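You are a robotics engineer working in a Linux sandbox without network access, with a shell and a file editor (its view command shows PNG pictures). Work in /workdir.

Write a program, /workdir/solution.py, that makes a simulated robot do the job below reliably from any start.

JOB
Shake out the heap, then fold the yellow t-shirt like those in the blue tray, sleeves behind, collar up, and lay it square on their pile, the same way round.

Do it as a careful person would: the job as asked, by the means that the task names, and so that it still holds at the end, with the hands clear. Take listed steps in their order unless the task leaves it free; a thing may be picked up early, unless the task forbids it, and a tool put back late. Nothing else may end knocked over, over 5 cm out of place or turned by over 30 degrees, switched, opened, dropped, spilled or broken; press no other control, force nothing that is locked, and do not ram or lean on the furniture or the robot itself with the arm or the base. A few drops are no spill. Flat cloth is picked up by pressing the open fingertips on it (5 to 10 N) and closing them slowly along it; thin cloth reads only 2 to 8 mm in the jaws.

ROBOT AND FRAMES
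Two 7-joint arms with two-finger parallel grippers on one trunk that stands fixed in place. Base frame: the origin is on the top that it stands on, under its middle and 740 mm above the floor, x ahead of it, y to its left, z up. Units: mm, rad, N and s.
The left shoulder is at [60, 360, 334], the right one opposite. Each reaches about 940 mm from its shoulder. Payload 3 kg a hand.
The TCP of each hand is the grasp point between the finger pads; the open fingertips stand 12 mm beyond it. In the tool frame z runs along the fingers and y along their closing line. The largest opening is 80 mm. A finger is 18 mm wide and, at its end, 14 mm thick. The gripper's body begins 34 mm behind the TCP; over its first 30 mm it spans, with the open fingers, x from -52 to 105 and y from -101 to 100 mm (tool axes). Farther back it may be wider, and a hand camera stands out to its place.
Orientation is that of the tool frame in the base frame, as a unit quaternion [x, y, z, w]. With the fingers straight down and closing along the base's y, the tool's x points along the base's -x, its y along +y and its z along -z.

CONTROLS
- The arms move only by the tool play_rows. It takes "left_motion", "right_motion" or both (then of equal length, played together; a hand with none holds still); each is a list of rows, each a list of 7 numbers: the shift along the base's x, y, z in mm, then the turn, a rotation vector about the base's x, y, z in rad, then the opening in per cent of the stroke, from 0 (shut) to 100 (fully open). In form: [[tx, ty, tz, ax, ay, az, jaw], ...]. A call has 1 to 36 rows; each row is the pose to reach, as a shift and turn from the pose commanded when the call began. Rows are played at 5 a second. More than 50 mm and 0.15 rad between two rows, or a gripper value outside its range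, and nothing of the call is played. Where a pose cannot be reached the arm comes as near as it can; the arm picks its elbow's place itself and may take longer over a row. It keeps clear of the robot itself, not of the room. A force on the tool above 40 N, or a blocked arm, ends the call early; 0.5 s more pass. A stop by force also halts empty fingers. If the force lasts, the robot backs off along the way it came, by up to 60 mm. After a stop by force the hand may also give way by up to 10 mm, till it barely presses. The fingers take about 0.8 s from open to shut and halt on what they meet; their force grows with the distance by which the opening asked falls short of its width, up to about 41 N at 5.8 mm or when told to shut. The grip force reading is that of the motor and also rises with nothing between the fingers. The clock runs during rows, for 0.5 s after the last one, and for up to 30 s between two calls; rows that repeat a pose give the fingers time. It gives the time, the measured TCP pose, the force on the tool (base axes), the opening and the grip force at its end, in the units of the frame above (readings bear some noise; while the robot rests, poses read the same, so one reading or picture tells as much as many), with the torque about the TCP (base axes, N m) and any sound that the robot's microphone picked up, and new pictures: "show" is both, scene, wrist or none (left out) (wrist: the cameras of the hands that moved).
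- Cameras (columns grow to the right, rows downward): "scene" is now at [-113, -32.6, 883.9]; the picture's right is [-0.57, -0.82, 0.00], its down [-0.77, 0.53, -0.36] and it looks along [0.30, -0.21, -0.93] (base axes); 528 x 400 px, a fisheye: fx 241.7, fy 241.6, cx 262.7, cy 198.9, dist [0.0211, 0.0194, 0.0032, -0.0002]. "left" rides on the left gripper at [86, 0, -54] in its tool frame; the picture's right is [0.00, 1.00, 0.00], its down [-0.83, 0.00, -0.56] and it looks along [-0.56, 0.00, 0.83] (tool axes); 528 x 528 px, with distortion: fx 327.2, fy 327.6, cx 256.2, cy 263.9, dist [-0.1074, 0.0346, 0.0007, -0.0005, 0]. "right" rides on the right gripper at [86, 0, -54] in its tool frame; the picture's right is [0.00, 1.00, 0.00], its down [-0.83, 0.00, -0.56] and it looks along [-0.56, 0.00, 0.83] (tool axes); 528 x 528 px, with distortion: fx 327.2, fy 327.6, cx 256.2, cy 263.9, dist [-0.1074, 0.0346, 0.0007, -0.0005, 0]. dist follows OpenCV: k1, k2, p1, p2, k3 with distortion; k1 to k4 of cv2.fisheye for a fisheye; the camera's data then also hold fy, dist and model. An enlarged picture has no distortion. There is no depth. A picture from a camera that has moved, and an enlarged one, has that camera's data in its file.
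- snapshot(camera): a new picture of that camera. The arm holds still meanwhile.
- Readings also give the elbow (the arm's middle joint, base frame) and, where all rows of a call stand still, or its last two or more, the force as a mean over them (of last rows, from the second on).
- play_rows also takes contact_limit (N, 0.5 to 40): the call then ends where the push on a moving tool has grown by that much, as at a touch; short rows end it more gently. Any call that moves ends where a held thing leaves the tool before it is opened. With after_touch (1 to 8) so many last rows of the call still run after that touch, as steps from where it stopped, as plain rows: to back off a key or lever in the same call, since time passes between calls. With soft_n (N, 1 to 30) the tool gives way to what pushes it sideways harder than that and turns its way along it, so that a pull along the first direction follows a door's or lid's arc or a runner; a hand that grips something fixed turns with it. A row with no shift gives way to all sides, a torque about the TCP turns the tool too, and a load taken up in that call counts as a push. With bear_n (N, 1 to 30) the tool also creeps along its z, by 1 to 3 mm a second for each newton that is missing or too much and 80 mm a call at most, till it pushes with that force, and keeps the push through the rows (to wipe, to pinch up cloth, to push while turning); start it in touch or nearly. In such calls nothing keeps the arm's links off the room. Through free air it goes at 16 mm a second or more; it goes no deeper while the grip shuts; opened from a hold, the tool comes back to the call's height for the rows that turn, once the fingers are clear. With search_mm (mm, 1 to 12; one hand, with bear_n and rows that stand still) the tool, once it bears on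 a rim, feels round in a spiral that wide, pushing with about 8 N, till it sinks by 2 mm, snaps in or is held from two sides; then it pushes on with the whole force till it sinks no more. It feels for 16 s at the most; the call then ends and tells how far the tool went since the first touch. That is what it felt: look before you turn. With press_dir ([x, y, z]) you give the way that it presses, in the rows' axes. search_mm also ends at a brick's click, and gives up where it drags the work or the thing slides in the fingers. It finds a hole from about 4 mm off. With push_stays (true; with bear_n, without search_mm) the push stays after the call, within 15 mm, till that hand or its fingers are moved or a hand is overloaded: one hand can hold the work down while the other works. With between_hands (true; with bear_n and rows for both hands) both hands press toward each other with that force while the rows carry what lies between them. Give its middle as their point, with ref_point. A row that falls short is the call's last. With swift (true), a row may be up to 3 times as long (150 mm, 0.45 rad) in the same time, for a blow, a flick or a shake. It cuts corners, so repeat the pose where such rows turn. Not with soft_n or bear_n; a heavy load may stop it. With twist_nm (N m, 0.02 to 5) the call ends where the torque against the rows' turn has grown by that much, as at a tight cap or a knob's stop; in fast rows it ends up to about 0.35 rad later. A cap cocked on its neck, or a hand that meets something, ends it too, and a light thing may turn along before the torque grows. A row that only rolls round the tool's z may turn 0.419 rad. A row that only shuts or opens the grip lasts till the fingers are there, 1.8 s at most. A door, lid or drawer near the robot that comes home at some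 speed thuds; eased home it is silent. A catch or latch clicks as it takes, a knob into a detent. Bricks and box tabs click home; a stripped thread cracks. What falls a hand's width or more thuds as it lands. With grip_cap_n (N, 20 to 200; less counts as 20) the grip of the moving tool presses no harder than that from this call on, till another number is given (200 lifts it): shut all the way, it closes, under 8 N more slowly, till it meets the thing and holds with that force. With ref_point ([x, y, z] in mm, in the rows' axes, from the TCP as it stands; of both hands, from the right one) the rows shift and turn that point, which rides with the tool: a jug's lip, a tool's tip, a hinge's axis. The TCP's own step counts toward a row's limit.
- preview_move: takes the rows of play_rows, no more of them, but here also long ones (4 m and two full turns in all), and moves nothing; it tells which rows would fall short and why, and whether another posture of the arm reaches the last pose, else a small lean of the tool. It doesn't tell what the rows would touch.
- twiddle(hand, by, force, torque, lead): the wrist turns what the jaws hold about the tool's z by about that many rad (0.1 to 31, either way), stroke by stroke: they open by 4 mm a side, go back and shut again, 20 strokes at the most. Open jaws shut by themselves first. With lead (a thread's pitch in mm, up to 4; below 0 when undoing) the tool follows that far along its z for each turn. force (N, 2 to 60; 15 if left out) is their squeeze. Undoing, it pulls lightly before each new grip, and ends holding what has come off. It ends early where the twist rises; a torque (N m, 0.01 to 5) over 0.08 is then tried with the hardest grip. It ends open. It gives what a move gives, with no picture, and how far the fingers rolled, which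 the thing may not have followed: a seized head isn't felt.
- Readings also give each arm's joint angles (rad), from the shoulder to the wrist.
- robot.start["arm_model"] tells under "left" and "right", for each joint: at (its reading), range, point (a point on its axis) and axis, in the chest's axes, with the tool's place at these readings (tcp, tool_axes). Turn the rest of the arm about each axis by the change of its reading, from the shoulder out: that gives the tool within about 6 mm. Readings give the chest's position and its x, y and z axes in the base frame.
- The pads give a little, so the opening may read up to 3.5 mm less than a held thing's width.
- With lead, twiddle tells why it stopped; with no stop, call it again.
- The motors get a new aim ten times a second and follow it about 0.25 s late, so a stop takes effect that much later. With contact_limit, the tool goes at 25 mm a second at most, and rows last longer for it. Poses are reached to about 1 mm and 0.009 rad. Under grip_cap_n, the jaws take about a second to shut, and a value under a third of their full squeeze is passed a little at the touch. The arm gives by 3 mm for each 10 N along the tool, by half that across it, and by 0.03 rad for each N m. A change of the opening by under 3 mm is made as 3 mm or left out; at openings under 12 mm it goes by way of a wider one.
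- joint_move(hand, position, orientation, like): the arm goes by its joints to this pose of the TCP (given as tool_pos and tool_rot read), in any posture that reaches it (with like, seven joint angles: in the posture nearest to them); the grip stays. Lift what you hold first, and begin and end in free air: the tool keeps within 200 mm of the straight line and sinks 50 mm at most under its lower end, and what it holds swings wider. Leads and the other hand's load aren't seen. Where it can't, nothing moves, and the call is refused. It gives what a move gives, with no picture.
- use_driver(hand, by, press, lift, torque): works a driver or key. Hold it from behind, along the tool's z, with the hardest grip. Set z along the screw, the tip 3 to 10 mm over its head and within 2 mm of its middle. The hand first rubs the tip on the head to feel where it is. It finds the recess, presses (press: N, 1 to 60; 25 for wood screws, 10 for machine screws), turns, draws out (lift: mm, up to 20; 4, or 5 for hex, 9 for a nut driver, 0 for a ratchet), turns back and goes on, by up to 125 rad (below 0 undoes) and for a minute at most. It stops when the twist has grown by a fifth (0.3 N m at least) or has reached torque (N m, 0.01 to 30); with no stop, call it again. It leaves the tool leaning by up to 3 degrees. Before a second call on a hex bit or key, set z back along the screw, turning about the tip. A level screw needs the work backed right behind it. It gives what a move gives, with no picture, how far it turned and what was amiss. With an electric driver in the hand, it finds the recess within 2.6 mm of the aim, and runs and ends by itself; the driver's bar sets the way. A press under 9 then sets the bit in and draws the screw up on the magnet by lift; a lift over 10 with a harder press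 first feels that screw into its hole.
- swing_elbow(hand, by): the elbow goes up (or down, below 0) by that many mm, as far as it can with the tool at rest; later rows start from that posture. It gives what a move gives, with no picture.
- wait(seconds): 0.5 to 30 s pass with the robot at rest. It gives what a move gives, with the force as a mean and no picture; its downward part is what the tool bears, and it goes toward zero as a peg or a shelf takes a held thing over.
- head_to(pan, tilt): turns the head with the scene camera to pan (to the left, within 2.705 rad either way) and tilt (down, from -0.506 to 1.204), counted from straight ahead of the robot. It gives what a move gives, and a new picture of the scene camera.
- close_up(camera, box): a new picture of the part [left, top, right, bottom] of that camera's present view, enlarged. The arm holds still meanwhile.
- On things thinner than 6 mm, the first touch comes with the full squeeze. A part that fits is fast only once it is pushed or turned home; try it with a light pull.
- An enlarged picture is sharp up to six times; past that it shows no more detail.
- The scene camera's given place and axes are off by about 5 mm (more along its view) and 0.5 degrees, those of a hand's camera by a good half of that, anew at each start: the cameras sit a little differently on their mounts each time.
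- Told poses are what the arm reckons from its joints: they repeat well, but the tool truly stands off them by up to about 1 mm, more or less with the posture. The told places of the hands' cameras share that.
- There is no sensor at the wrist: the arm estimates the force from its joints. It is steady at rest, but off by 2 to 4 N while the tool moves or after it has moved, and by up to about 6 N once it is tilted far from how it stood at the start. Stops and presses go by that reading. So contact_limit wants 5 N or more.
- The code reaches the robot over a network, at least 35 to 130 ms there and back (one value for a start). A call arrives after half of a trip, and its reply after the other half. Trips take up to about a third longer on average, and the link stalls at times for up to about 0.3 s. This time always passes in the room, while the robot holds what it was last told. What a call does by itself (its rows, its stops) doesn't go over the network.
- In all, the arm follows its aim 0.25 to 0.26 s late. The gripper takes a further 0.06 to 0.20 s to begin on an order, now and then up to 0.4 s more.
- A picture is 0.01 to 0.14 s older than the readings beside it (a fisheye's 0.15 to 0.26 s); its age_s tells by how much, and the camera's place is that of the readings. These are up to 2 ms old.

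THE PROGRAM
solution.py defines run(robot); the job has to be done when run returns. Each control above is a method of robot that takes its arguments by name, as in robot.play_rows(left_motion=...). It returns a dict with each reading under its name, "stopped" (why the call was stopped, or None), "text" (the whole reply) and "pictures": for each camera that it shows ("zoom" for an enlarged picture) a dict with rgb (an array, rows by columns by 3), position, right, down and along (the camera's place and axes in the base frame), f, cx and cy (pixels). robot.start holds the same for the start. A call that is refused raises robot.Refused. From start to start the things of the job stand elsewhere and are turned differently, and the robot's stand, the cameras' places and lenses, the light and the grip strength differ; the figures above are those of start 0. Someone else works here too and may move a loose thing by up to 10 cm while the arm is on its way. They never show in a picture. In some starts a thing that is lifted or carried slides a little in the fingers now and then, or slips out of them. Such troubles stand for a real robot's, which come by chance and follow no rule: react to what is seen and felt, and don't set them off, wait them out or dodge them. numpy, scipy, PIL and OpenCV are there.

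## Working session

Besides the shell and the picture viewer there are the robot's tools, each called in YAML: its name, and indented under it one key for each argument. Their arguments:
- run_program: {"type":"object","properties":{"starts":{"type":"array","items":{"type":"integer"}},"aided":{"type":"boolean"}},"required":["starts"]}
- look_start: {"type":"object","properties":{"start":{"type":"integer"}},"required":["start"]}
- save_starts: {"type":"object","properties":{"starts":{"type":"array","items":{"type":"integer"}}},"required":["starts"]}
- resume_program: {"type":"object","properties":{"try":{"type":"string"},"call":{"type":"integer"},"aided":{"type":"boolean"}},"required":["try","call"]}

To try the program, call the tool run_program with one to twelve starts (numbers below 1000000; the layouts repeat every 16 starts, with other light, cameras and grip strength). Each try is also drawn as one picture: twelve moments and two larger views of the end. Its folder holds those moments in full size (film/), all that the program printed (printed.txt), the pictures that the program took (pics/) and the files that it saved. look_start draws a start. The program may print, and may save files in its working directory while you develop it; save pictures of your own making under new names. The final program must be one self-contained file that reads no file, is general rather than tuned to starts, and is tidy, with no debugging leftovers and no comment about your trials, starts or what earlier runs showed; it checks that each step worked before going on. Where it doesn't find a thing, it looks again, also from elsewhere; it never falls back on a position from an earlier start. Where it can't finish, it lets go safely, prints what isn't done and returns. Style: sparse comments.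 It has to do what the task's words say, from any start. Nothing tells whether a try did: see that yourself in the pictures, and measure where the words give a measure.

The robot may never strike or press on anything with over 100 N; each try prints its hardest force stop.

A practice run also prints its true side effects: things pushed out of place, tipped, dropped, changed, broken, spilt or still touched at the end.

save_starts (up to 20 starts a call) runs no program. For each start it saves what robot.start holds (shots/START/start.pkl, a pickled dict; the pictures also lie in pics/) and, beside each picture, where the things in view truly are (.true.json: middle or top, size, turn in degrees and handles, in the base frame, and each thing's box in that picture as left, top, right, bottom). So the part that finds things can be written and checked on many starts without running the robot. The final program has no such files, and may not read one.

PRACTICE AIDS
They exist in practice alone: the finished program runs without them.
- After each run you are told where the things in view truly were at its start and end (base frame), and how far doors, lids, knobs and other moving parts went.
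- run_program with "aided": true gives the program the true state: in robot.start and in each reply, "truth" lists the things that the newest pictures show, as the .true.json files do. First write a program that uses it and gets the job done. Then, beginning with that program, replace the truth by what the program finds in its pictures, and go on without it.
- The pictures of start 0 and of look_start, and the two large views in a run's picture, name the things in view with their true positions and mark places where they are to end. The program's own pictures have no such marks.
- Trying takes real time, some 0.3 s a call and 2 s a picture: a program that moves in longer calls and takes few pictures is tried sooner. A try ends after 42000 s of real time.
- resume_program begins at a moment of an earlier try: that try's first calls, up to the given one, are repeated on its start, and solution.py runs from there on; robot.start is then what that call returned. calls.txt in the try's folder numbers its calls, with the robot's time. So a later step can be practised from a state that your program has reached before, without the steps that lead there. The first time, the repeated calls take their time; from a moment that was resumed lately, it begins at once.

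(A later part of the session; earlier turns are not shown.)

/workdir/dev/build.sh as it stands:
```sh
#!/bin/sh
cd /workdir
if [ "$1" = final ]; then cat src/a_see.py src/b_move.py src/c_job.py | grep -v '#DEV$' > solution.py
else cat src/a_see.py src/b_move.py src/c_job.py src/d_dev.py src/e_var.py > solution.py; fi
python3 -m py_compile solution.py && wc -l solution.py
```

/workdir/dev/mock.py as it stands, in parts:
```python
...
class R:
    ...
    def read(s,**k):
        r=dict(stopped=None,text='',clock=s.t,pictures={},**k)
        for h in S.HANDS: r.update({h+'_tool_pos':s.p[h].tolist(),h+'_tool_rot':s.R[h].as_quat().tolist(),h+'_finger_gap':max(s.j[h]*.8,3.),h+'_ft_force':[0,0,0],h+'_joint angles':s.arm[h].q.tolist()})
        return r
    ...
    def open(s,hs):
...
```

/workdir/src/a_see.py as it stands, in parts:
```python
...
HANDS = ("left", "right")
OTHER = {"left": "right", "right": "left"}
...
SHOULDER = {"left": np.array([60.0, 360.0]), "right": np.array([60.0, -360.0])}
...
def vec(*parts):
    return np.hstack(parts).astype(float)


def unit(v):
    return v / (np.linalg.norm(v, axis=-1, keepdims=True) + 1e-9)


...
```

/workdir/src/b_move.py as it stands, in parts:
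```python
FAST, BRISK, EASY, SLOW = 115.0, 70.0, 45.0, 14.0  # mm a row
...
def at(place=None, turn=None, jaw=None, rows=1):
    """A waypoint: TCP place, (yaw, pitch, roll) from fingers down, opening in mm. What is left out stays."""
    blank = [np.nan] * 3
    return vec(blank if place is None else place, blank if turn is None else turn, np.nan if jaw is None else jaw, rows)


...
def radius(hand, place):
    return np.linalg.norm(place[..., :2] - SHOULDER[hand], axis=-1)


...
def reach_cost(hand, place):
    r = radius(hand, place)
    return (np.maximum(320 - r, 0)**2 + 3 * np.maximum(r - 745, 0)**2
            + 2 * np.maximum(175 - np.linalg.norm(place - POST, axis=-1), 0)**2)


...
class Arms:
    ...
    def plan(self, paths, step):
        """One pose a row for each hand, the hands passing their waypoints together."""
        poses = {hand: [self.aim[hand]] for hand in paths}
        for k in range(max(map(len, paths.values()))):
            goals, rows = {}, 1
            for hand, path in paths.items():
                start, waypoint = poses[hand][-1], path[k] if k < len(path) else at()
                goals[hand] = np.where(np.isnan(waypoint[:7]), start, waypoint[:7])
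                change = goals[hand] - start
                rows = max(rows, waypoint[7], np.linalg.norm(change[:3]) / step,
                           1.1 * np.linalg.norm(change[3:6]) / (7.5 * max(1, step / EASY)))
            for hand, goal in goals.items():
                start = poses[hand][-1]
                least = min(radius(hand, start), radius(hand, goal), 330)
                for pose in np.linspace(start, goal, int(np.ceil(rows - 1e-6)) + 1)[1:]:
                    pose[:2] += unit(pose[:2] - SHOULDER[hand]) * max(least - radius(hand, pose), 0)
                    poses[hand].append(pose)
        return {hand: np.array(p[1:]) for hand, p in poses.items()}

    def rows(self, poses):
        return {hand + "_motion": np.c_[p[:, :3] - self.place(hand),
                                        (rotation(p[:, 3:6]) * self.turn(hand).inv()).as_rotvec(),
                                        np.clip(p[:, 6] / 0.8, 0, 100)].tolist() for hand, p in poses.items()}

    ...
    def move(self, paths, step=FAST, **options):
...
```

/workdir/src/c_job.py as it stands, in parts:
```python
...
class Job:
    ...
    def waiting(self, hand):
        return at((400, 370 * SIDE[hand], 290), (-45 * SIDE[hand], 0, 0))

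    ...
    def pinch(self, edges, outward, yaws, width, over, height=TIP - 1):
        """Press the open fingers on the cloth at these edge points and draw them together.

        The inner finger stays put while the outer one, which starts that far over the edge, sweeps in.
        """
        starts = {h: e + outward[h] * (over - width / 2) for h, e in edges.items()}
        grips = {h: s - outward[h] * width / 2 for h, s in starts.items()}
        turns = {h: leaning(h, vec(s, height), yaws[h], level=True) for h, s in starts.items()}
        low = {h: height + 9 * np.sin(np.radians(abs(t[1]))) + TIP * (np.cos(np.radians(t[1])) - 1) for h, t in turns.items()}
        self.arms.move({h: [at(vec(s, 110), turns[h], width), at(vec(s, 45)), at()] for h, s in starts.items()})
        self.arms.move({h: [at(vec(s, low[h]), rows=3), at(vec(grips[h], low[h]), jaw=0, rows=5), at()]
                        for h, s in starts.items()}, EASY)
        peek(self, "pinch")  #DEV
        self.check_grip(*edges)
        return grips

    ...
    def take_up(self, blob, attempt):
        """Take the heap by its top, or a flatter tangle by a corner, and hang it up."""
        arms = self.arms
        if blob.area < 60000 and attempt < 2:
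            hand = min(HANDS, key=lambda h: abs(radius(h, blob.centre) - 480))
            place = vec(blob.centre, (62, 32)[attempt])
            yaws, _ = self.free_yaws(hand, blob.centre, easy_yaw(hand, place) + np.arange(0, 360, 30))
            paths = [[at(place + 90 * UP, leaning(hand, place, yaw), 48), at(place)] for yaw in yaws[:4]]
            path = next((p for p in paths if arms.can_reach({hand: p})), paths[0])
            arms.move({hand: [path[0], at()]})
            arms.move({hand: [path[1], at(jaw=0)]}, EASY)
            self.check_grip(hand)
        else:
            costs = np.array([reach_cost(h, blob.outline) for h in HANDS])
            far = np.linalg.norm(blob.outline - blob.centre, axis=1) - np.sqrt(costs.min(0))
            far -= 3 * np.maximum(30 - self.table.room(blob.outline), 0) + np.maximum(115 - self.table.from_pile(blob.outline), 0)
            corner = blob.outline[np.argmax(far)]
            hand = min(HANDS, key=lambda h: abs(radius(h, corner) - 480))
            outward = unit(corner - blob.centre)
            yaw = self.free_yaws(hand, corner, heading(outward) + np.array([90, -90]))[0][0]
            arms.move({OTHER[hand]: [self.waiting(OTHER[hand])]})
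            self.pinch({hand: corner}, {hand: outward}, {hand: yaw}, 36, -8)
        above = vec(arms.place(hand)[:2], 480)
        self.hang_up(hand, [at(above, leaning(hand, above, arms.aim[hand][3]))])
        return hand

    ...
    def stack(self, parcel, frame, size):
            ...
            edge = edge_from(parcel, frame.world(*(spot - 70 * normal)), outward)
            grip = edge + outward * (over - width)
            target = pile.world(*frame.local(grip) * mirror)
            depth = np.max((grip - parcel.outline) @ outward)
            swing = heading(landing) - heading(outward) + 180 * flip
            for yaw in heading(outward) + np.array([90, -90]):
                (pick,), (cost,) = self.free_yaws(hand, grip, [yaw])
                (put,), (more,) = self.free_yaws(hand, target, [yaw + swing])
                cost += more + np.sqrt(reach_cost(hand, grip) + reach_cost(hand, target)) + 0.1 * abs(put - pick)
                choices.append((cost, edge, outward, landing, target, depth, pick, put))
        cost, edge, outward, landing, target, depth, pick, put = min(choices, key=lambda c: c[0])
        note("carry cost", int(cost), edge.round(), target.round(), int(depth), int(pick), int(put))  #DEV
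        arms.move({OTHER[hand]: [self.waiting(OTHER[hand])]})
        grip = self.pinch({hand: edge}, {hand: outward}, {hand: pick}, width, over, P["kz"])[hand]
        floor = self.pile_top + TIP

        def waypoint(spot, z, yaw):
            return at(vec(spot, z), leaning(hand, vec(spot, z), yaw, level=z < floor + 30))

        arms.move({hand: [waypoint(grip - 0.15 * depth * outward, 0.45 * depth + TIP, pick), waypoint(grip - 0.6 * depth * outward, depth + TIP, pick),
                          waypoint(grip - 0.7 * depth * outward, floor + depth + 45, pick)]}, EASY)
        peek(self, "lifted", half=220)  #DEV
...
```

```bash
cd /workdir; python3 - <<'E'
s=open('src/c_job.py').read()
s=s.replace("arms.move({hand: [path[0], at()]})","arms.move({hand: [path[0], at()], OTHER[hand]: [self.waiting(OTHER[hand])]})")
s=s.replace("""            arms.move({OTHER[hand]: [self.waiting(OTHER[hand])]})
            self.pinch(""","""            self.pinch(""")
s=s.replace("""        arms.move({OTHER[hand]: [self.waiting(OTHER[hand])]})
        grip = self.pinch(""","""        grip = self.pinch(""")
s=s.replace("""        self.arms.move({h: [at(vec(s, 110), turns[h], width), at(vec(s, 45)), at()] for h, s in starts.items()})
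""","""        self.arms.move({h: [at(vec(starts[h], 110), turns[h], width), at(vec(starts[h], 45)), at()] if h in edges
                        else [self.waiting(h)] for h in HANDS})
""")
open('src/c_job.py','w').write(s)
E
cat > src/e_var.py <<'E'
LIMITS = dict(setbacks=1, clock=200, real=5400)
_S1=dict(w=30,over=-4,zrel=24,sweep=0,roll=0); _S2=dict(w=30,over=3,zrel=22,sweep=25,roll=0); _S3=dict(w=24,over=-4,zrel=34,sweep=0,roll=20); _S4=dict(w=36,over=3,zrel=29,sweep=35,roll=15)
_C1=dict(cross="collar",cw=36,czrel=34,csweep=0,croll=0); _C2=dict(cross="collar",cw=36,czrel=27,csweep=35,croll=0); _C3=dict(cross="collar",cw=30,czrel=50,csweep=0,croll=25); _C4=dict(cross="hem",cw=36,czrel=30,csweep=25,croll=0)
def _v(s,c,carry,kw,gu,**k): return dict(s,**c,carry=carry,kw=kw,grip_u=gu,**k)
VARIANTS = {10:_v(_S1,_C1,"side",50,125),13:_v(_S2,_C2,"side",36,110),14:_v(_S3,_C3,"fold",50,145),7:_v(_S4,_C4,"collar",60,125),
 1:_v(_S2,_C1,"collar",60,145),2:_v(_S1,_C2,"corner",50,110),3:_v(_S3,_C4,"side",50,125),5:_v(_S4,_C3,"side",65,145),
 8:_v(_S1,_C4,"fold",50,110),9:_v(_S2,_C3,"collar",45,125),12:_v(_S3,_C2,"fold",36,145),4:_v(_S4,_C1,"corner",60,110)}
E
dev/build.sh; for s in 10 13 14 7 1 2 3 5 8 9 12 4; do python3 dev/mock.py $s 1 >/tmp/o1; python3 dev/mock.py $s -1 > /tmp/o2; cat /tmp/o1 /tmp/o2; done 2>&1 | sed "s/'place[^']*cost/'/g" | cut -c1-200
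```

```text
1098 solution.py
== 10 1 t=105 [' 48', ' 231', 'carry cost 45 [304.  36.] [508. 594.] 146 39 2', 'END']
== 10 -1 t=108 [' 48', ' 153', 'carry cost 30 [584. -26.] [508. 593.] 144 -140 2', 'END']
== 13 1 t=109 [' 21', ' 80', 'carry cost 46 [ 428. -113.] [526. 473.] 160 40 0', 'END']
== 13 -1 t=111 [' 21', ' 132', 'carry cost 29 [585. -26.] [528. 600.] 159 -139 0', 'END']
EXC
== 14 1 t=96 [' 48', ' 252', 'carry cost 30 [434.  -8.] [487. 653.] 176 -40 -87', '    try: globals().get("dev_main", _run)(_Proxy(robot)); note("END")']
^
  File "/workdir/solution.py", line 490, in move
    self.play({hand: p[:count] for hand, p in poses.items()}, options)
    ~~~~~~~~~^^^^^^^^^^^^^^^^^^^^^^^^^^^^^^^^^^^^^^^^^^^^^^^^^^^^^^^^^
  File "/workdir/solution.py", line 501, in play
    reply = self.call("play_rows", **self.rows(poses), **options)
  File "/workdir/solution.py", line 424, in call
    reply = getattr(self.robot, name)(**arguments)
  File "/workdir/solution.py", line 1074, in f
    try: r = getattr(s.r, name)(**k)
             ~~~~~~~~~~~~~~~~~~^^^^^
  File "/workdir/dev/mock.py", line 40, in play_rows
    assert np.linalg.norm(p-s.p[h])<=50*lim and (Rr*s.R[h].inv()).magnitude()<=.15*lim,(h,i,p-s.p[h],(Rr*s.R[h].inv()).magnitude())
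           ^^^^^^^^^^^^^^^^^^^^^^^^^^^^^^^^^^^^^^^^^^^^^^^^^^^^^^^^^^^^^^^^^^^^^^^^^^^
AssertionError: ('left', 9, array([16.91221904, 48.32458822,  0.        ]), 0.045524848036766555)


   IK (56, 'right') ([207.0, -49.0, 45.0], 0, np.float64(0.05), [2.8, 1.1, -1.3, 2.7, 1.6, 1.0, -0.7])
   IK (67, 'right') ([376.0, -196.0, 50.0], 7, np.float64(0.0), [1.8, 0.5, -1.1, 2.8, 2.2, 0.6, -3.6])
== 14 -1 t=108 [' 48', ' 140', 'carry cost 42 [434. -27.] [492. 654.] 184 -50 92', 'END']
== 7 1 t=111 [' 51', ' 449', 'carry cost 29 [578. 166.] [439. 754.] 164 -39 -89', 'END']
   IK (56, 'right') ([206.0, -48.0, 45.0], 0, np.float64(0.04), [2.8, 1.1, -1.3, 2.7, 1.6, 1.0, -0.7])
== 7 -1 t=110 [' 51', ' 235', 'carry cost 43 [ 259. -173.] [436. 754.] 171 -49 90', 'END']
== 1 1 t=108 [' 57', ' 161', 'carry cost 36 [309. 167.] [ 517. -470.] 168 40 -42', 'END']
== 1 -1 t=111 [' 57', ' 318', 'carry cost 30 [609. 140.] [ 518. -469.] 170 130 137', 'END']
== 2 1 t=113 [' 68', ' 3314', 'carry cost 36 [472.  39.] [767. 356.] 229 -95 -177', 'END']
== 2 -1 t=113 [' 68', ' 855', 'carry cost 47 [499. 147.] [768. 353.] 234 -175 2', 'END']
== 3 1 t=107 [' 613', ' 4117', 'carry cost 39 [545.  10.] [ 449. -478.] 151 -49 46', 'END']
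   IK (48, 'right') ([292.0, -214.0, 45.0], 0, np.float64(0.03), [0.8, 0.1, -0.1, 3.0, 0.4, 0.1, -2.0])
   IK (62, 'left') ([349.0, 181.0, 186.0], 0, np.float64(0.03), [2.8, 0.6, -2.0, 2.8, 0.4, 0.8, -0.5])
== 3 -1 t=106 [' 613', ' 2131', 'carry cost 19 [388. 162.] [ 376. -407.] 148 139 46', 'END']
== 5 1 t=114 [' 68', ' 615', 'carry cost 79 [604.  96.] [796. 361.] 134 -219 -43', 'END']
== 5 -1 t=114 [' 68', ' 615', 'carry cost 79 [604.  96.] [796. 361.] 134 -219 -43', 'END']
== 8 1 t=106 [' 354', ' 7179', 'carry cost 31 [416.  53.] [ 378. -474.] 182 40 -41', 'END']
== 8 -1 t=107 [' 354', ' 2938', 'carry cost 31 [394.  53.] [ 377. -475.] 184 139 138', 'END']
== 9 1 t=110 [' 53', ' 2901', 'carry cost 38 [264. -47.] [772. 463.] 178 -50 -132', 'END']
   IK (67, 'right') ([337.0, -86.0, 50.0], 5, np.float64(0.0), [1.2, 0.4, -0.4, 2.9, -0.2, -0.6, -1.3])
   IK (69, 'right') ([337.0, -86.0, 50.0], 5, np.float64(0.0), [1.1, 0.4, -0.4, 2.9, -0.2, -0.6, -1.3])
   IK (70, 'right') ([377.0, 50.0, 376.0], 531, np.float64(0.0), [0.6, 0.5, 0.6, 0.7, 2.9, -0.6, -3.0])
   IK (73, 'right') ([400.0, -370.0, 290.0], 161, np.float64(0.0), [-1.7, 0.3, 1.9, 2.2, 2.8, -0.6, -3.6])
   IK (83, 'right') ([400.0, -370.0, 290.0], 161, np.float64(0.0), [-1.7, 0.3, 1.9, 2.2, 2.8, -0.6, -3.6])
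== 9 -1 t=112 [' 53', ' 442', 'carry cost 44 [625. -69.] [771. 464.] 181 -130 47', 'END']
== 12 1 t=108 [' 559', ' 5794', 'carry cost 49 [397.  58.] [ 300. -541.] 196 39 -43', 'END']
   IK (48, 'right') ([292.0, -194.0, 45.0], 0, np.float64(0.02), [0.8, 0.1, -0.1, 3.0, 0.2, 0.1, -1.8])
   IK (69, 'left') ([332.0, 271.0, 107.0], 0, np.float64(0.04), [0.9, -0.2, -0.7, 3.0, -0.4, 0.5, -1.9])
   IK (70, 'left') ([344.0, 287.0, 138.0], 0, np.float64(0.04), [0.8, -0.4, -0.7, 3.0, -0.4, 0.6, -1.6])
== 12 -1 t=110 [' 559', ' 3509', 'carry cost 61 [414.  33.] [ 300. -541.] 195 50 136', 'END']
   IK (64, 'left') ([314.0, 218.0, 45.0], 0, np.float64(0.05), [0.8, 0.1, -0.2, 3.0, 0.4, 0.2, -2.0])
== 4 1 t=108 [' 429', ' 4413', 'carry cost 14 [486. 100.] [ 395. -527.] 221 84 -1', 'END']
   IK (48, 'right') ([312.0, -215.0, 45.0], 0, np.float64(0.04), [0.8, 0.1, -0.2, 3.0, 0.3, 0.2, -2.0])
== 4 -1 t=109 [' 429', ' 1687', 'carry cost 87 [477. 107.] [ 316. -446.] 222 5 88', 'END']
   IK (64, 'left') ([309.0, 223.0, 45.0], 0, np.float64(0.03), [0.8, 0.1, -0.2, 3.0, 0.4, 0.2, -2.1])
   IK (80, 'right') ([316.0, -446.0, 59.0], 0, np.float64(0.02), [0.1, 0.0, -0.4, 3.0, 0.4, 0.2, -2.2])
   IK (82, 'right') ([286.0, -446.0, 139.0], 75, np.float64(0.0), [-0.2, -0.5, -0.2, 3.0, -0.1, 0.6, -1.9])
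   IK (83, 'right') ([337.0, -447.0, 196.0], 0, np.float64(0.02), [-0.3, -0.6, 0.0, 3.0, -0.0, 0.8, -1.3])
```

```bash
cd /workdir; python3 - <<'E'
s=open('src/b_move.py').read()
old=s[s.index("        poses = {hand: [self.aim[hand]] for hand in paths}"):s.index("    def rows(self")]
new='''        poses = {hand: self.aim[hand][None] for hand in paths}
        for k in range(max(map(len, paths.values()))):
            lines, rows = {}, 1
            for hand, path in paths.items():
                start, waypoint = poses[hand][-1], path[k] if k < len(path) else at()
                line = np.linspace(start, np.where(np.isnan(waypoint[:7]), start, waypoint[:7]), 121)
                r = radius(hand, line)
                line[:, :2] += unit(line[:, :2] - SHOULDER[hand]) * np.maximum(min(r[0], r[-1], 345) - r, 0)[:, None]
                change = 120 * np.diff(line, axis=0)
                rows = max(rows, waypoint[7], np.linalg.norm(change[:, :3], axis=1).max() / step,
                           np.linalg.norm(change[0, 3:6]) / (6.8 * max(1, step / EASY)))
                lines[hand] = line
            picks = np.linspace(0, 120, int(np.ceil(rows - 1e-6)) + 1)[1:]
            for hand, line in lines.items():
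                poses[hand] = np.vstack([poses[hand], np.array([np.interp(picks, range(121), c) for c in line.T]).T])
        return {hand: p[1:] for hand, p in poses.items()}

'''
s=s.replace(old,new)
s=s.replace("(np.maximum(320 - r, 0)**2 + 3 *","(0.5 * np.maximum(350 - r, 0)**2 + 2 * np.maximum(305 - r, 0)**2 + 3 *")
open('src/b_move.py','w').write(s)
s=open('src/c_job.py').read()
s=s.replace("""                cost += more + np.sqrt(reach_cost(hand, grip) + reach_cost(hand, target)) + 0.1 * abs(put - pick)
""","""                aloft = reach_cost(hand, grip - 0.7 * depth * outward) + reach_cost(hand, target - depth * landing)
                cost += more + np.sqrt(reach_cost(hand, grip) + reach_cost(hand, target) + 0.1 * aloft) + 0.1 * abs(put - pick)
""")
open('src/c_job.py','w').write(s)
E
dev/build.sh; for s in 10 13 14 7 1 2 3 5 8 9 12 4; do python3 dev/mock.py $s 1 >/tmp/o1; python3 dev/mock.py $s -1 > /tmp/o2; cat /tmp/o1 /tmp/o2; done 2>&1 | sed "s/'place[^']*cost/'/g" | cut -c1-150 | grep -v "END'\]$" | head -30
```

```text
1099 solution.py
   IK (56, 'right') ([228.0, -30.0, 110.0], 0, np.float64(0.01), [2.8, 1.2, -1.5, 2.7, 1.5, 1.3, -0.7])
   IK (67, 'right') ([394.0, -178.0, 50.0], 10, np.float64(0.0), [1.7, 0.5, -1.0, 2.7, 2.2, 0.5, -3.6])
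   IK (69, 'right') ([394.0, -178.0, 50.0], 0, np.float64(0.02), [1.8, 0.6, -1.1, 2.7, 2.2, 0.6, -3.6])
   IK (48, 'right') ([312.0, -214.0, 45.0], 0, np.float64(0.05), [0.8, 0.1, -0.2, 3.0, 0.3, 0.2, -2.0])
   IK (56, 'left') ([314.0, 276.0, 45.0], 0, np.float64(0.01), [0.8, 0.1, -0.4, 3.0, 0.7, 0.2, -2.5])
   IK (67, 'right') ([337.0, -86.0, 50.0], 5, np.float64(0.0), [1.2, 0.4, -0.4, 2.9, -0.2, -0.6, -1.3])
   IK (69, 'right') ([337.0, -86.0, 50.0], 5, np.float64(0.0), [1.2, 0.4, -0.4, 2.9, -0.2, -0.6, -1.3])
   IK (70, 'right') ([377.0, 50.0, 376.0], 531, np.float64(0.0), [0.6, 0.5, 0.6, 0.7, 2.9, -0.6, -3.0])
   IK (73, 'right') ([400.0, -370.0, 290.0], 161, np.float64(0.0), [-1.7, 0.3, 1.9, 2.2, 2.8, -0.6, -3.6])
   IK (83, 'right') ([400.0, -370.0, 290.0], 161, np.float64(0.0), [-1.7, 0.3, 1.9, 2.2, 2.8, -0.6, -3.6])
   IK (69, 'left') ([351.0, 271.0, 107.0], 0, np.float64(0.05), [0.8, -0.2, -0.7, 3.0, -0.4, 0.4, -1.9])
   IK (56, 'right') ([187.0, -30.0, 45.0], 0, np.float64(0.05), [2.8, 1.0, -1.3, 2.7, 1.6, 0.9, -0.7])
   IK (56, 'left') ([311.0, 258.0, 45.0], 0, np.float64(0.05), [0.7, 0.1, -0.2, 3.0, 0.5, 0.2, -2.3])
```

run_program:
  starts: [10,13,14,7,1,2,3,5,8,9,12,4]
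  aided: true

```text
start 10: the program ran to its end; ended at 182 s after 121 calls; force stops 2, the hardest at 46 N; side effects: shirt is still touched; picture: runs/008_start10/film.png
truly, at the start (base frame, mm): yellow t-shirt middle [364.0, 270.0, 31.0], its own corners (two of the hem, then the upper outer ends) [[325.0, 289.0, 2.0], [385.0, 294.0, 1.0], [441.0, 322.0, 1.0], [327.0, 223.0, 1.0]], the middle of its top edge [422.0, 267.0, 22.0], 20% lying open; folded yellow t-shirt middle [509.0, 543.0, 35.0], turned 93.0 degrees; folded yellow t-shirt middle [497.0, 537.0, 14.0], turned 91.0 degrees; shirt tray middle [512.0, 538.0, 6.0], turned 92.0 degrees
truly, at the end (base frame, mm): yellow t-shirt middle [412.0, -121.0, 8.0], its own corners (two of the hem, then the upper outer ends) [[288.0, 120.0, 8.0], [515.0, -14.0, 2.0], [394.0, -351.0, 8.0], [530.0, -36.0, 7.0]], the middle of its top edge [451.0, -277.0, 2.0], 43% lying open
Trying again: stopped in row 5 (right hand): the force on the tool passed its limit at 40 N (the readings are from after the stop); the commanded pose is now the measured one
Trying again: stopped in row 7 (right hand): the force on the tool passed its limit at 46 N (the readings are from after the stop); the commanded pose is now the measured one
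quit

start 13: the program ran to its end; ended at 63 s after 47 calls; force stops 2, the hardest at 42 N; side effects: shirt is still touched; picture: runs/008_start13/film.png
truly, at the start (base frame, mm): yellow t-shirt middle [348.0, 249.0, 31.0], its own corners (two of the hem, then the upper outer ends) [[314.0, 275.0, 2.0], [373.0, 268.0, 1.0], [433.0, 285.0, 1.0], [302.0, 210.0, 1.0]], the middle of its top edge [405.0, 236.0, 22.0], 20% lying open; folded yellow t-shirt middle [525.0, 535.0, 35.0], turned 89.0 degrees; folded yellow t-shirt middle [515.0, 533.0, 14.0], turned 87.0 degrees; shirt tray middle [528.0, 531.0, 6.0], turned 88.0 degrees
truly, at the end (base frame, mm): yellow t-shirt middle [399.0, 128.0, 7.0], its own corners (two of the hem, then the upper outer ends) [[193.0, -57.0, 2.0], [488.0, 32.0, 19.0], [454.0, 369.0, 7.0], [525.0, -37.0, 5.0]], the middle of its top edge [516.0, 226.0, 2.0], 55% lying open; folded yellow t-shirt middle [515.0, 533.0, 14.0], turned 87.0 degrees; shirt tray middle [528.0, 531.0, 6.0], turned 88.0 degrees; folded yellow t-shirt middle [525.0, 535.0, 35.0], turned 89.0 degrees
Trying again: stopped in row 5 (left hand): the force on the tool passed its limit at 42 N (the readings are from after the stop); the commanded pose is now the measured one
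Trying again: stopped in row 5 (left hand): the force on the tool passed its limit at 40 N (the readings are from after the stop); the commanded pose is now the measured one
quit

start 14: the program ran to its end; ended at 69 s after 47 calls; force stops 2, the hardest at 40 N; side effects: shirt is still touched; picture: runs/008_start14/film.png
truly, at the start (base frame, mm): yellow t-shirt middle [377.0, 376.0, 31.0], its own corners (two of the hem, then the upper outer ends) [[348.0, 409.0, 2.0], [405.0, 390.0, 1.0], [468.0, 394.0, 1.0], [324.0, 348.0, 1.0]], the middle of its top edge [429.0, 352.0, 22.0], 20% lying open; folded yellow t-shirt middle [421.0, 648.0, 35.0], turned 93.0 degrees; folded yellow t-shirt middle [410.0, 643.0, 14.0], turned 90.0 degrees; shirt tray middle [424.0, 644.0, 6.0], turned 91.0 degrees
truly, at the end (base frame, mm): yellow t-shirt middle [406.0, -71.0, 9.0], its own corners (two of the hem, then the upper outer ends) [[396.0, -315.0, 2.0], [574.0, -151.0, 2.0], [400.0, 135.0, 10.0], [521.0, -31.0, 1.0]], the middle of its top edge [290.0, 71.0, 1.0], 49% lying open; folded yellow t-shirt middle [421.0, 648.0, 35.0], turned 93.0 degrees; folded yellow t-shirt middle [410.0, 643.0, 14.0], turned 90.0 degrees; shirt tray middle [424.0, 644.0, 6.0], turned 91.0 degrees
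Trying again: stopped in row 5 (right hand): the force on the tool passed its limit at 40 N (the readings are from after the stop); the commanded pose is now the measured one
Trying again: stopped in row 7 (right hand): the force on the tool passed its limit at 40 N (the readings are from after the stop); the commanded pose is now the measured one
quit

start 7: the program ran to its end; ended at 88 s after 56 calls; force stops 2, the hardest at 40 N; side effects: shirt is still touched; picture: runs/008_start7/film.png
truly, at the start (base frame, mm): yellow t-shirt middle [322.0, 470.0, 31.0], its own corners (two of the hem, then the upper outer ends) [[293.0, 503.0, 2.0], [350.0, 484.0, 1.0], [413.0, 488.0, 1.0], [269.0, 442.0, 1.0]], the middle of its top edge [375.0, 446.0, 22.0], 20% lying open; folded yellow t-shirt middle [489.0, 753.0, 35.0], turned 91.0 degrees; folded yellow t-shirt middle [479.0, 749.0, 14.0], turned 88.0 degrees; shirt tray middle [492.0, 748.0, 6.0], turned 90.0 degrees
truly, at the end (base frame, mm): yellow t-shirt middle [430.0, -105.0, 8.0], its own corners (two of the hem, then the upper outer ends) [[431.0, -378.0, 13.0], [531.0, -104.0, 16.0], [241.0, 84.0, 13.0], [646.0, -153.0, 4.0]], the middle of its top edge [476.0, 47.0, 2.0], 59% lying open
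Trying again: stopped in row 5 (left hand): the force on the tool passed its limit at 40 N (the readings are from after the stop); the commanded pose is now the measured one
Trying again: stopped in row 5 (left hand): the force on the tool passed its limit at 40 N (the readings are from after the stop); the commanded pose is now the measured one
quit

start 1: the program ran to its end; ended at 156 s after 106 calls; force stops 2, the hardest at 40 N; side effects: shirt is still touched; picture: runs/008_start1/film.png
truly, at the start (base frame, mm): yellow t-shirt middle [397.0, -196.0, 31.0], its own corners (two of the hem, then the upper outer ends) [[435.0, -176.0, 2.0], [404.0, -226.0, 1.0], [393.0, -288.0, 1.0], [381.0, -138.0, 1.0]], the middle of its top edge [361.0, -241.0, 22.0], 20% lying open; folded yellow t-shirt middle [479.0, -511.0, 35.0], turned -43.0 degrees; folded yellow t-shirt middle [483.0, -500.0, 14.0], turned -45.0 degrees; shirt tray middle [474.0, -510.0, 6.0], turned -44.0 degrees
truly, at the end (base frame, mm): yellow t-shirt middle [388.0, -34.0, 7.0], its own corners (two of the hem, then the upper outer ends) [[470.0, 228.0, 12.0], [599.0, -34.0, 2.0], [410.0, -216.0, 17.0], [209.0, 40.0, 1.0]], the middle of its top edge [343.0, -94.0, 19.0], 70% lying open; folded yellow t-shirt middle [483.0, -500.0, 14.0], turned -45.0 degrees; shirt tray middle [474.0, -510.0, 6.0], turned -44.0 degrees; folded yellow t-shirt middle [479.0, -511.0, 35.0], turned -43.0 degrees
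Trying again: stopped in row 5 (right hand): the force on the tool passed its limit at 40 N (the readings are from after the stop); the commanded pose is now the measured one
Trying again: stopped in row 9 (right hand): the force on the tool passed its limit at 40 N (the readings are from after the stop); the commanded pose is now the measured one
quit

start 2: the program ran to its end; ended at 109 s after 77 calls; force stops 2, the hardest at 42 N; side effects: shirt is still touched; picture: runs/008_start2/film.png
truly, at the start (base frame, mm): yellow t-shirt middle [454.0, 375.0, 31.0], its own corners (two of the hem, then the upper outer ends) [[444.0, 417.0, 2.0], [485.0, 374.0, 1.0], [542.0, 348.0, 1.0], [394.0, 374.0, 1.0]], the middle of its top edge [488.0, 328.0, 22.0], 20% lying open; folded yellow t-shirt middle [747.0, 453.0, 35.0], turned 47.0 degrees; folded yellow t-shirt middle [737.0, 457.0, 14.0], turned 44.0 degrees
truly, at the end (base frame, mm): yellow t-shirt middle [404.0, 135.0, 12.0], its own corners (two of the hem, then the upper outer ends) [[570.0, 37.0, 2.0], [480.0, 205.0, 4.0], [223.0, 26.0, 2.0], [461.0, 316.0, 5.0]], the middle of its top edge [284.0, 160.0, 20.0], 48% lying open; folded yellow t-shirt middle [737.0, 457.0, 14.0], turned 44.0 degrees; shirt tray middle [746.0, 448.0, 6.0], turned 46.0 degrees
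Trying again: stopped in row 6 (left hand): the force on the tool passed its limit at 42 N (the readings are from after the stop); the commanded pose is now the measured one
Trying again: stopped in row 8 (left hand): the force on the tool passed its limit at 40 N (the readings are from after the stop); the commanded pose is now the measured one
quit

start 3: the program ran to its end; ended at 41 s after 40 calls; force stops 0; side effects: none; picture: runs/008_start3/film.png
truly, at the start (base frame, mm): yellow t-shirt middle [345.0, -93.0, 31.0], its own corners (two of the hem, then the upper outer ends) [[388.0, -84.0, 2.0], [344.0, -124.0, 1.0], [316.0, -181.0, 1.0], [346.0, -33.0, 1.0]], the middle of its top edge [298.0, -127.0, 22.0], 20% lying open; folded yellow t-shirt middle [410.0, -444.0, 35.0], turned -44.0 degrees; folded yellow t-shirt middle [414.0, -434.0, 14.0], turned -46.0 degrees; shirt tray middle [405.0, -443.0, 6.0], turned -45.0 degrees
truly, at the end (base frame, mm): yellow t-shirt middle [345.0, -93.0, 31.0], its own corners (two of the hem, then the upper outer ends) [[388.0, -84.0, 2.0], [344.0, -124.0, 1.0], [316.0, -181.0, 1.0], [346.0, -33.0, 1.0]], the middle of its top edge [298.0, -127.0, 22.0], 20% lying open; folded yellow t-shirt middle [410.0, -444.0, 35.0], turned -44.0 degrees; folded yellow t-shirt middle [414.0, -434.0, 14.0], turned -46.0 degrees; shirt tray middle [405.0, -443.0, 6.0], turned -45.0 degrees
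Trying again: the tray with the pile was not found
Trying again: the tray with the pile was not found
quit

start 5: the program ran to its end; ended at 136 s after 93 calls; force stops 0; side effects: none; picture: runs/008_start5/film.png
truly, at the start (base frame, mm): yellow t-shirt middle [490.0, 325.0, 31.0], its own corners (two of the hem, then the upper outer ends) [[498.0, 368.0, 2.0], [518.0, 311.0, 1.0], [559.0, 264.0, 1.0], [435.0, 349.0, 1.0]], the middle of its top edge [503.0, 268.0, 22.0], 20% lying open
truly, at the end (base frame, mm): yellow t-shirt middle [423.0, 95.0, 6.0], its own corners (two of the hem, then the upper outer ends) [[689.0, 37.0, 3.0], [448.0, -160.0, 2.0], [188.0, 23.0, 5.0], [540.0, 286.0, 1.0]], the middle of its top edge [372.0, 160.0, 6.0], 82% lying open
Trying again: the left hand has no cloth
Trying again: stopped in row 7 (right hand): the arm was blocked (forearm on something outside); the commanded pose is now the measured one
quit

start 8: the program ran to its end; ended at 98 s after 67 calls; force stops 2, the hardest at 40 N; side effects: shirt is still touched; picture: runs/008_start8/film.png
truly, at the start (base frame, mm): yellow t-shirt middle [330.0, -91.0, 31.0], its own corners (two of the hem, then the upper outer ends) [[373.0, -86.0, 2.0], [326.0, -122.0, 1.0], [294.0, -176.0, 1.0], [336.0, -31.0, 1.0]], the middle of its top edge [280.0, -121.0, 22.0], 20% lying open; folded yellow t-shirt middle [420.0, -425.0, 35.0], turned -41.0 degrees; folded yellow t-shirt middle [424.0, -411.0, 14.0], turned -44.0 degrees; shirt tray middle [414.0, -424.0, 6.0], turned -42.0 degrees
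truly, at the end (base frame, mm): yellow t-shirt middle [423.0, 47.0, 6.0], its own corners (two of the hem, then the upper outer ends) [[413.0, -221.0, 2.0], [183.0, -30.0, 7.0], [333.0, 227.0, 2.0], [545.0, 35.0, 2.0]], the middle of its top edge [541.0, 187.0, 2.0], 83% lying open; folded yellow t-shirt middle [420.0, -425.0, 35.0], turned -41.0 degrees; folded yellow t-shirt middle [424.0, -411.0, 14.0], turned -44.0 degrees; shirt tray middle [414.0, -424.0, 6.0], turned -42.0 degrees
Trying again: stopped in row 5 (left hand): the force on the tool passed its limit at 40 N (the readings are from after the stop); the commanded pose is now the measured one
Trying again: stopped in row 4 (left hand): the force on the tool passed its limit at 40 N (the readings are from after the stop); the commanded pose is now the measured one
quit

start 9: the program ran to its end; ended at 6 s after 4 calls; force stops 0; side effects: none; picture: runs/008_start9/film.png
truly, at the start (base frame, mm): yellow t-shirt middle [519.0, 374.0, 31.0], its own corners (two of the hem, then the upper outer ends) [[520.0, 418.0, 2.0], [548.0, 365.0, 1.0], [597.0, 325.0, 1.0], [460.0, 390.0, 1.0]], the middle of its top edge [540.0, 320.0, 22.0], 20% lying open
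truly, at the end (base frame, mm): yellow t-shirt middle [519.0, 374.0, 31.0], its own corners (two of the hem, then the upper outer ends) [[520.0, 418.0, 2.0], [548.0, 365.0, 1.0], [597.0, 325.0, 1.0], [460.0, 390.0, 1.0]], the middle of its top edge [540.0, 320.0, 22.0], 20% lying open
Trying again: stopped in row 7 (right hand): the arm was blocked; the commanded pose is now the measured one
Trying again: stopped in row 2 (right hand): the arm was blocked; the commanded pose is now the measured one
quit

start 12: the program ran to its end; ended at 85 s after 59 calls; force stops 2, the hardest at 40 N; side effects: shirt is still touched; picture: runs/008_start12/film.png
truly, at the start (base frame, mm): yellow t-shirt middle [362.0, -110.0, 31.0], its own corners (two of the hem, then the upper outer ends) [[405.0, -104.0, 2.0], [358.0, -141.0, 1.0], [327.0, -196.0, 1.0], [367.0, -50.0, 1.0]], the middle of its top edge [312.0, -141.0, 22.0], 20% lying open; folded yellow t-shirt middle [354.0, -483.0, 35.0], turned -43.0 degrees; folded yellow t-shirt middle [358.0, -473.0, 14.0], turned -46.0 degrees; shirt tray middle [349.0, -482.0, 6.0], turned -45.0 degrees
truly, at the end (base frame, mm): yellow t-shirt middle [421.0, 32.0, 3.0], its own corners (two of the hem, then the upper outer ends) [[151.0, 91.0, 4.0], [395.0, 262.0, 2.0], [665.0, 117.0, -14.0], [328.0, -213.0, 1.0]], the middle of its top edge [558.0, -108.0, 2.0], 97% lying open; folded yellow t-shirt middle [358.0, -473.0, 14.0], turned -46.0 degrees; shirt tray middle [349.0, -482.0, 6.0], turned -45.0 degrees; folded yellow t-shirt middle [354.0, -483.0, 35.0], turned -43.0 degrees
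Trying again: stopped in row 5 (left hand): the force on the tool passed its limit at 40 N (the readings are from after the stop); the commanded pose is now the measured one
Trying again: stopped in row 5 (left hand): the force on the tool passed its limit at 40 N (the readings are from after the stop); the commanded pose is now the measured one
quit

start 4: the program ran to its end; ended at 201 s after 117 calls; force stops 1, the hardest at 40 N; side effects: none; picture: runs/008_start4/film.png
truly, at the start (base frame, mm): yellow t-shirt middle [334.0, -119.0, 31.0], its own corners (two of the hem, then the upper outer ends) [[376.0, -107.0, 2.0], [334.0, -150.0, 1.0], [310.0, -208.0, 1.0], [332.0, -58.0, 1.0]], the middle of its top edge [289.0, -155.0, 22.0], 20% lying open; folded yellow t-shirt middle [406.0, -439.0, 35.0], turned -46.0 degrees; folded yellow t-shirt middle [412.0, -430.0, 14.0], turned -48.0 degrees; shirt tray middle [401.0, -437.0, 6.0], turned -47.0 degrees
truly, at the end (base frame, mm): yellow t-shirt middle [420.0, 38.0, 6.0], its own corners (two of the hem, then the upper outer ends) [[401.0, -228.0, 8.0], [172.0, -41.0, 2.0], [314.0, 217.0, 1.0], [561.0, 80.0, 6.0]], the middle of its top edge [506.0, 177.0, 2.0], 82% lying open; folded yellow t-shirt middle [406.0, -439.0, 35.0], turned -46.0 degrees; folded yellow t-shirt middle [412.0, -430.0, 14.0], turned -48.0 degrees; shirt tray middle [401.0, -437.0, 6.0], turned -47.0 degrees
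Trying again: stopped in row 9 (right hand): the force on the tool passed its limit at 40 N (the readings are from after the stop); the commanded pose is now the measured one
quit
```

```bash
cd /workdir; ls; ls runs | tail -20; wc -l src/*
```

```text
__pycache__
dev
pics
runs
shots
solution.py
src
start0
view
007_start10
007_start13
007_start14
007_start23
007_start26
007_start29
007_start30
007_start7
008_start1
008_start10
008_start12
008_start13
008_start14
008_start2
008_start3
008_start4
008_start5
008_start7
008_start8
008_start9
  320 src/a_see.py
  193 src/b_move.py
  515 src/c_job.py
   64 src/d_dev.py
    7 src/e_var.py
 1099 total
```

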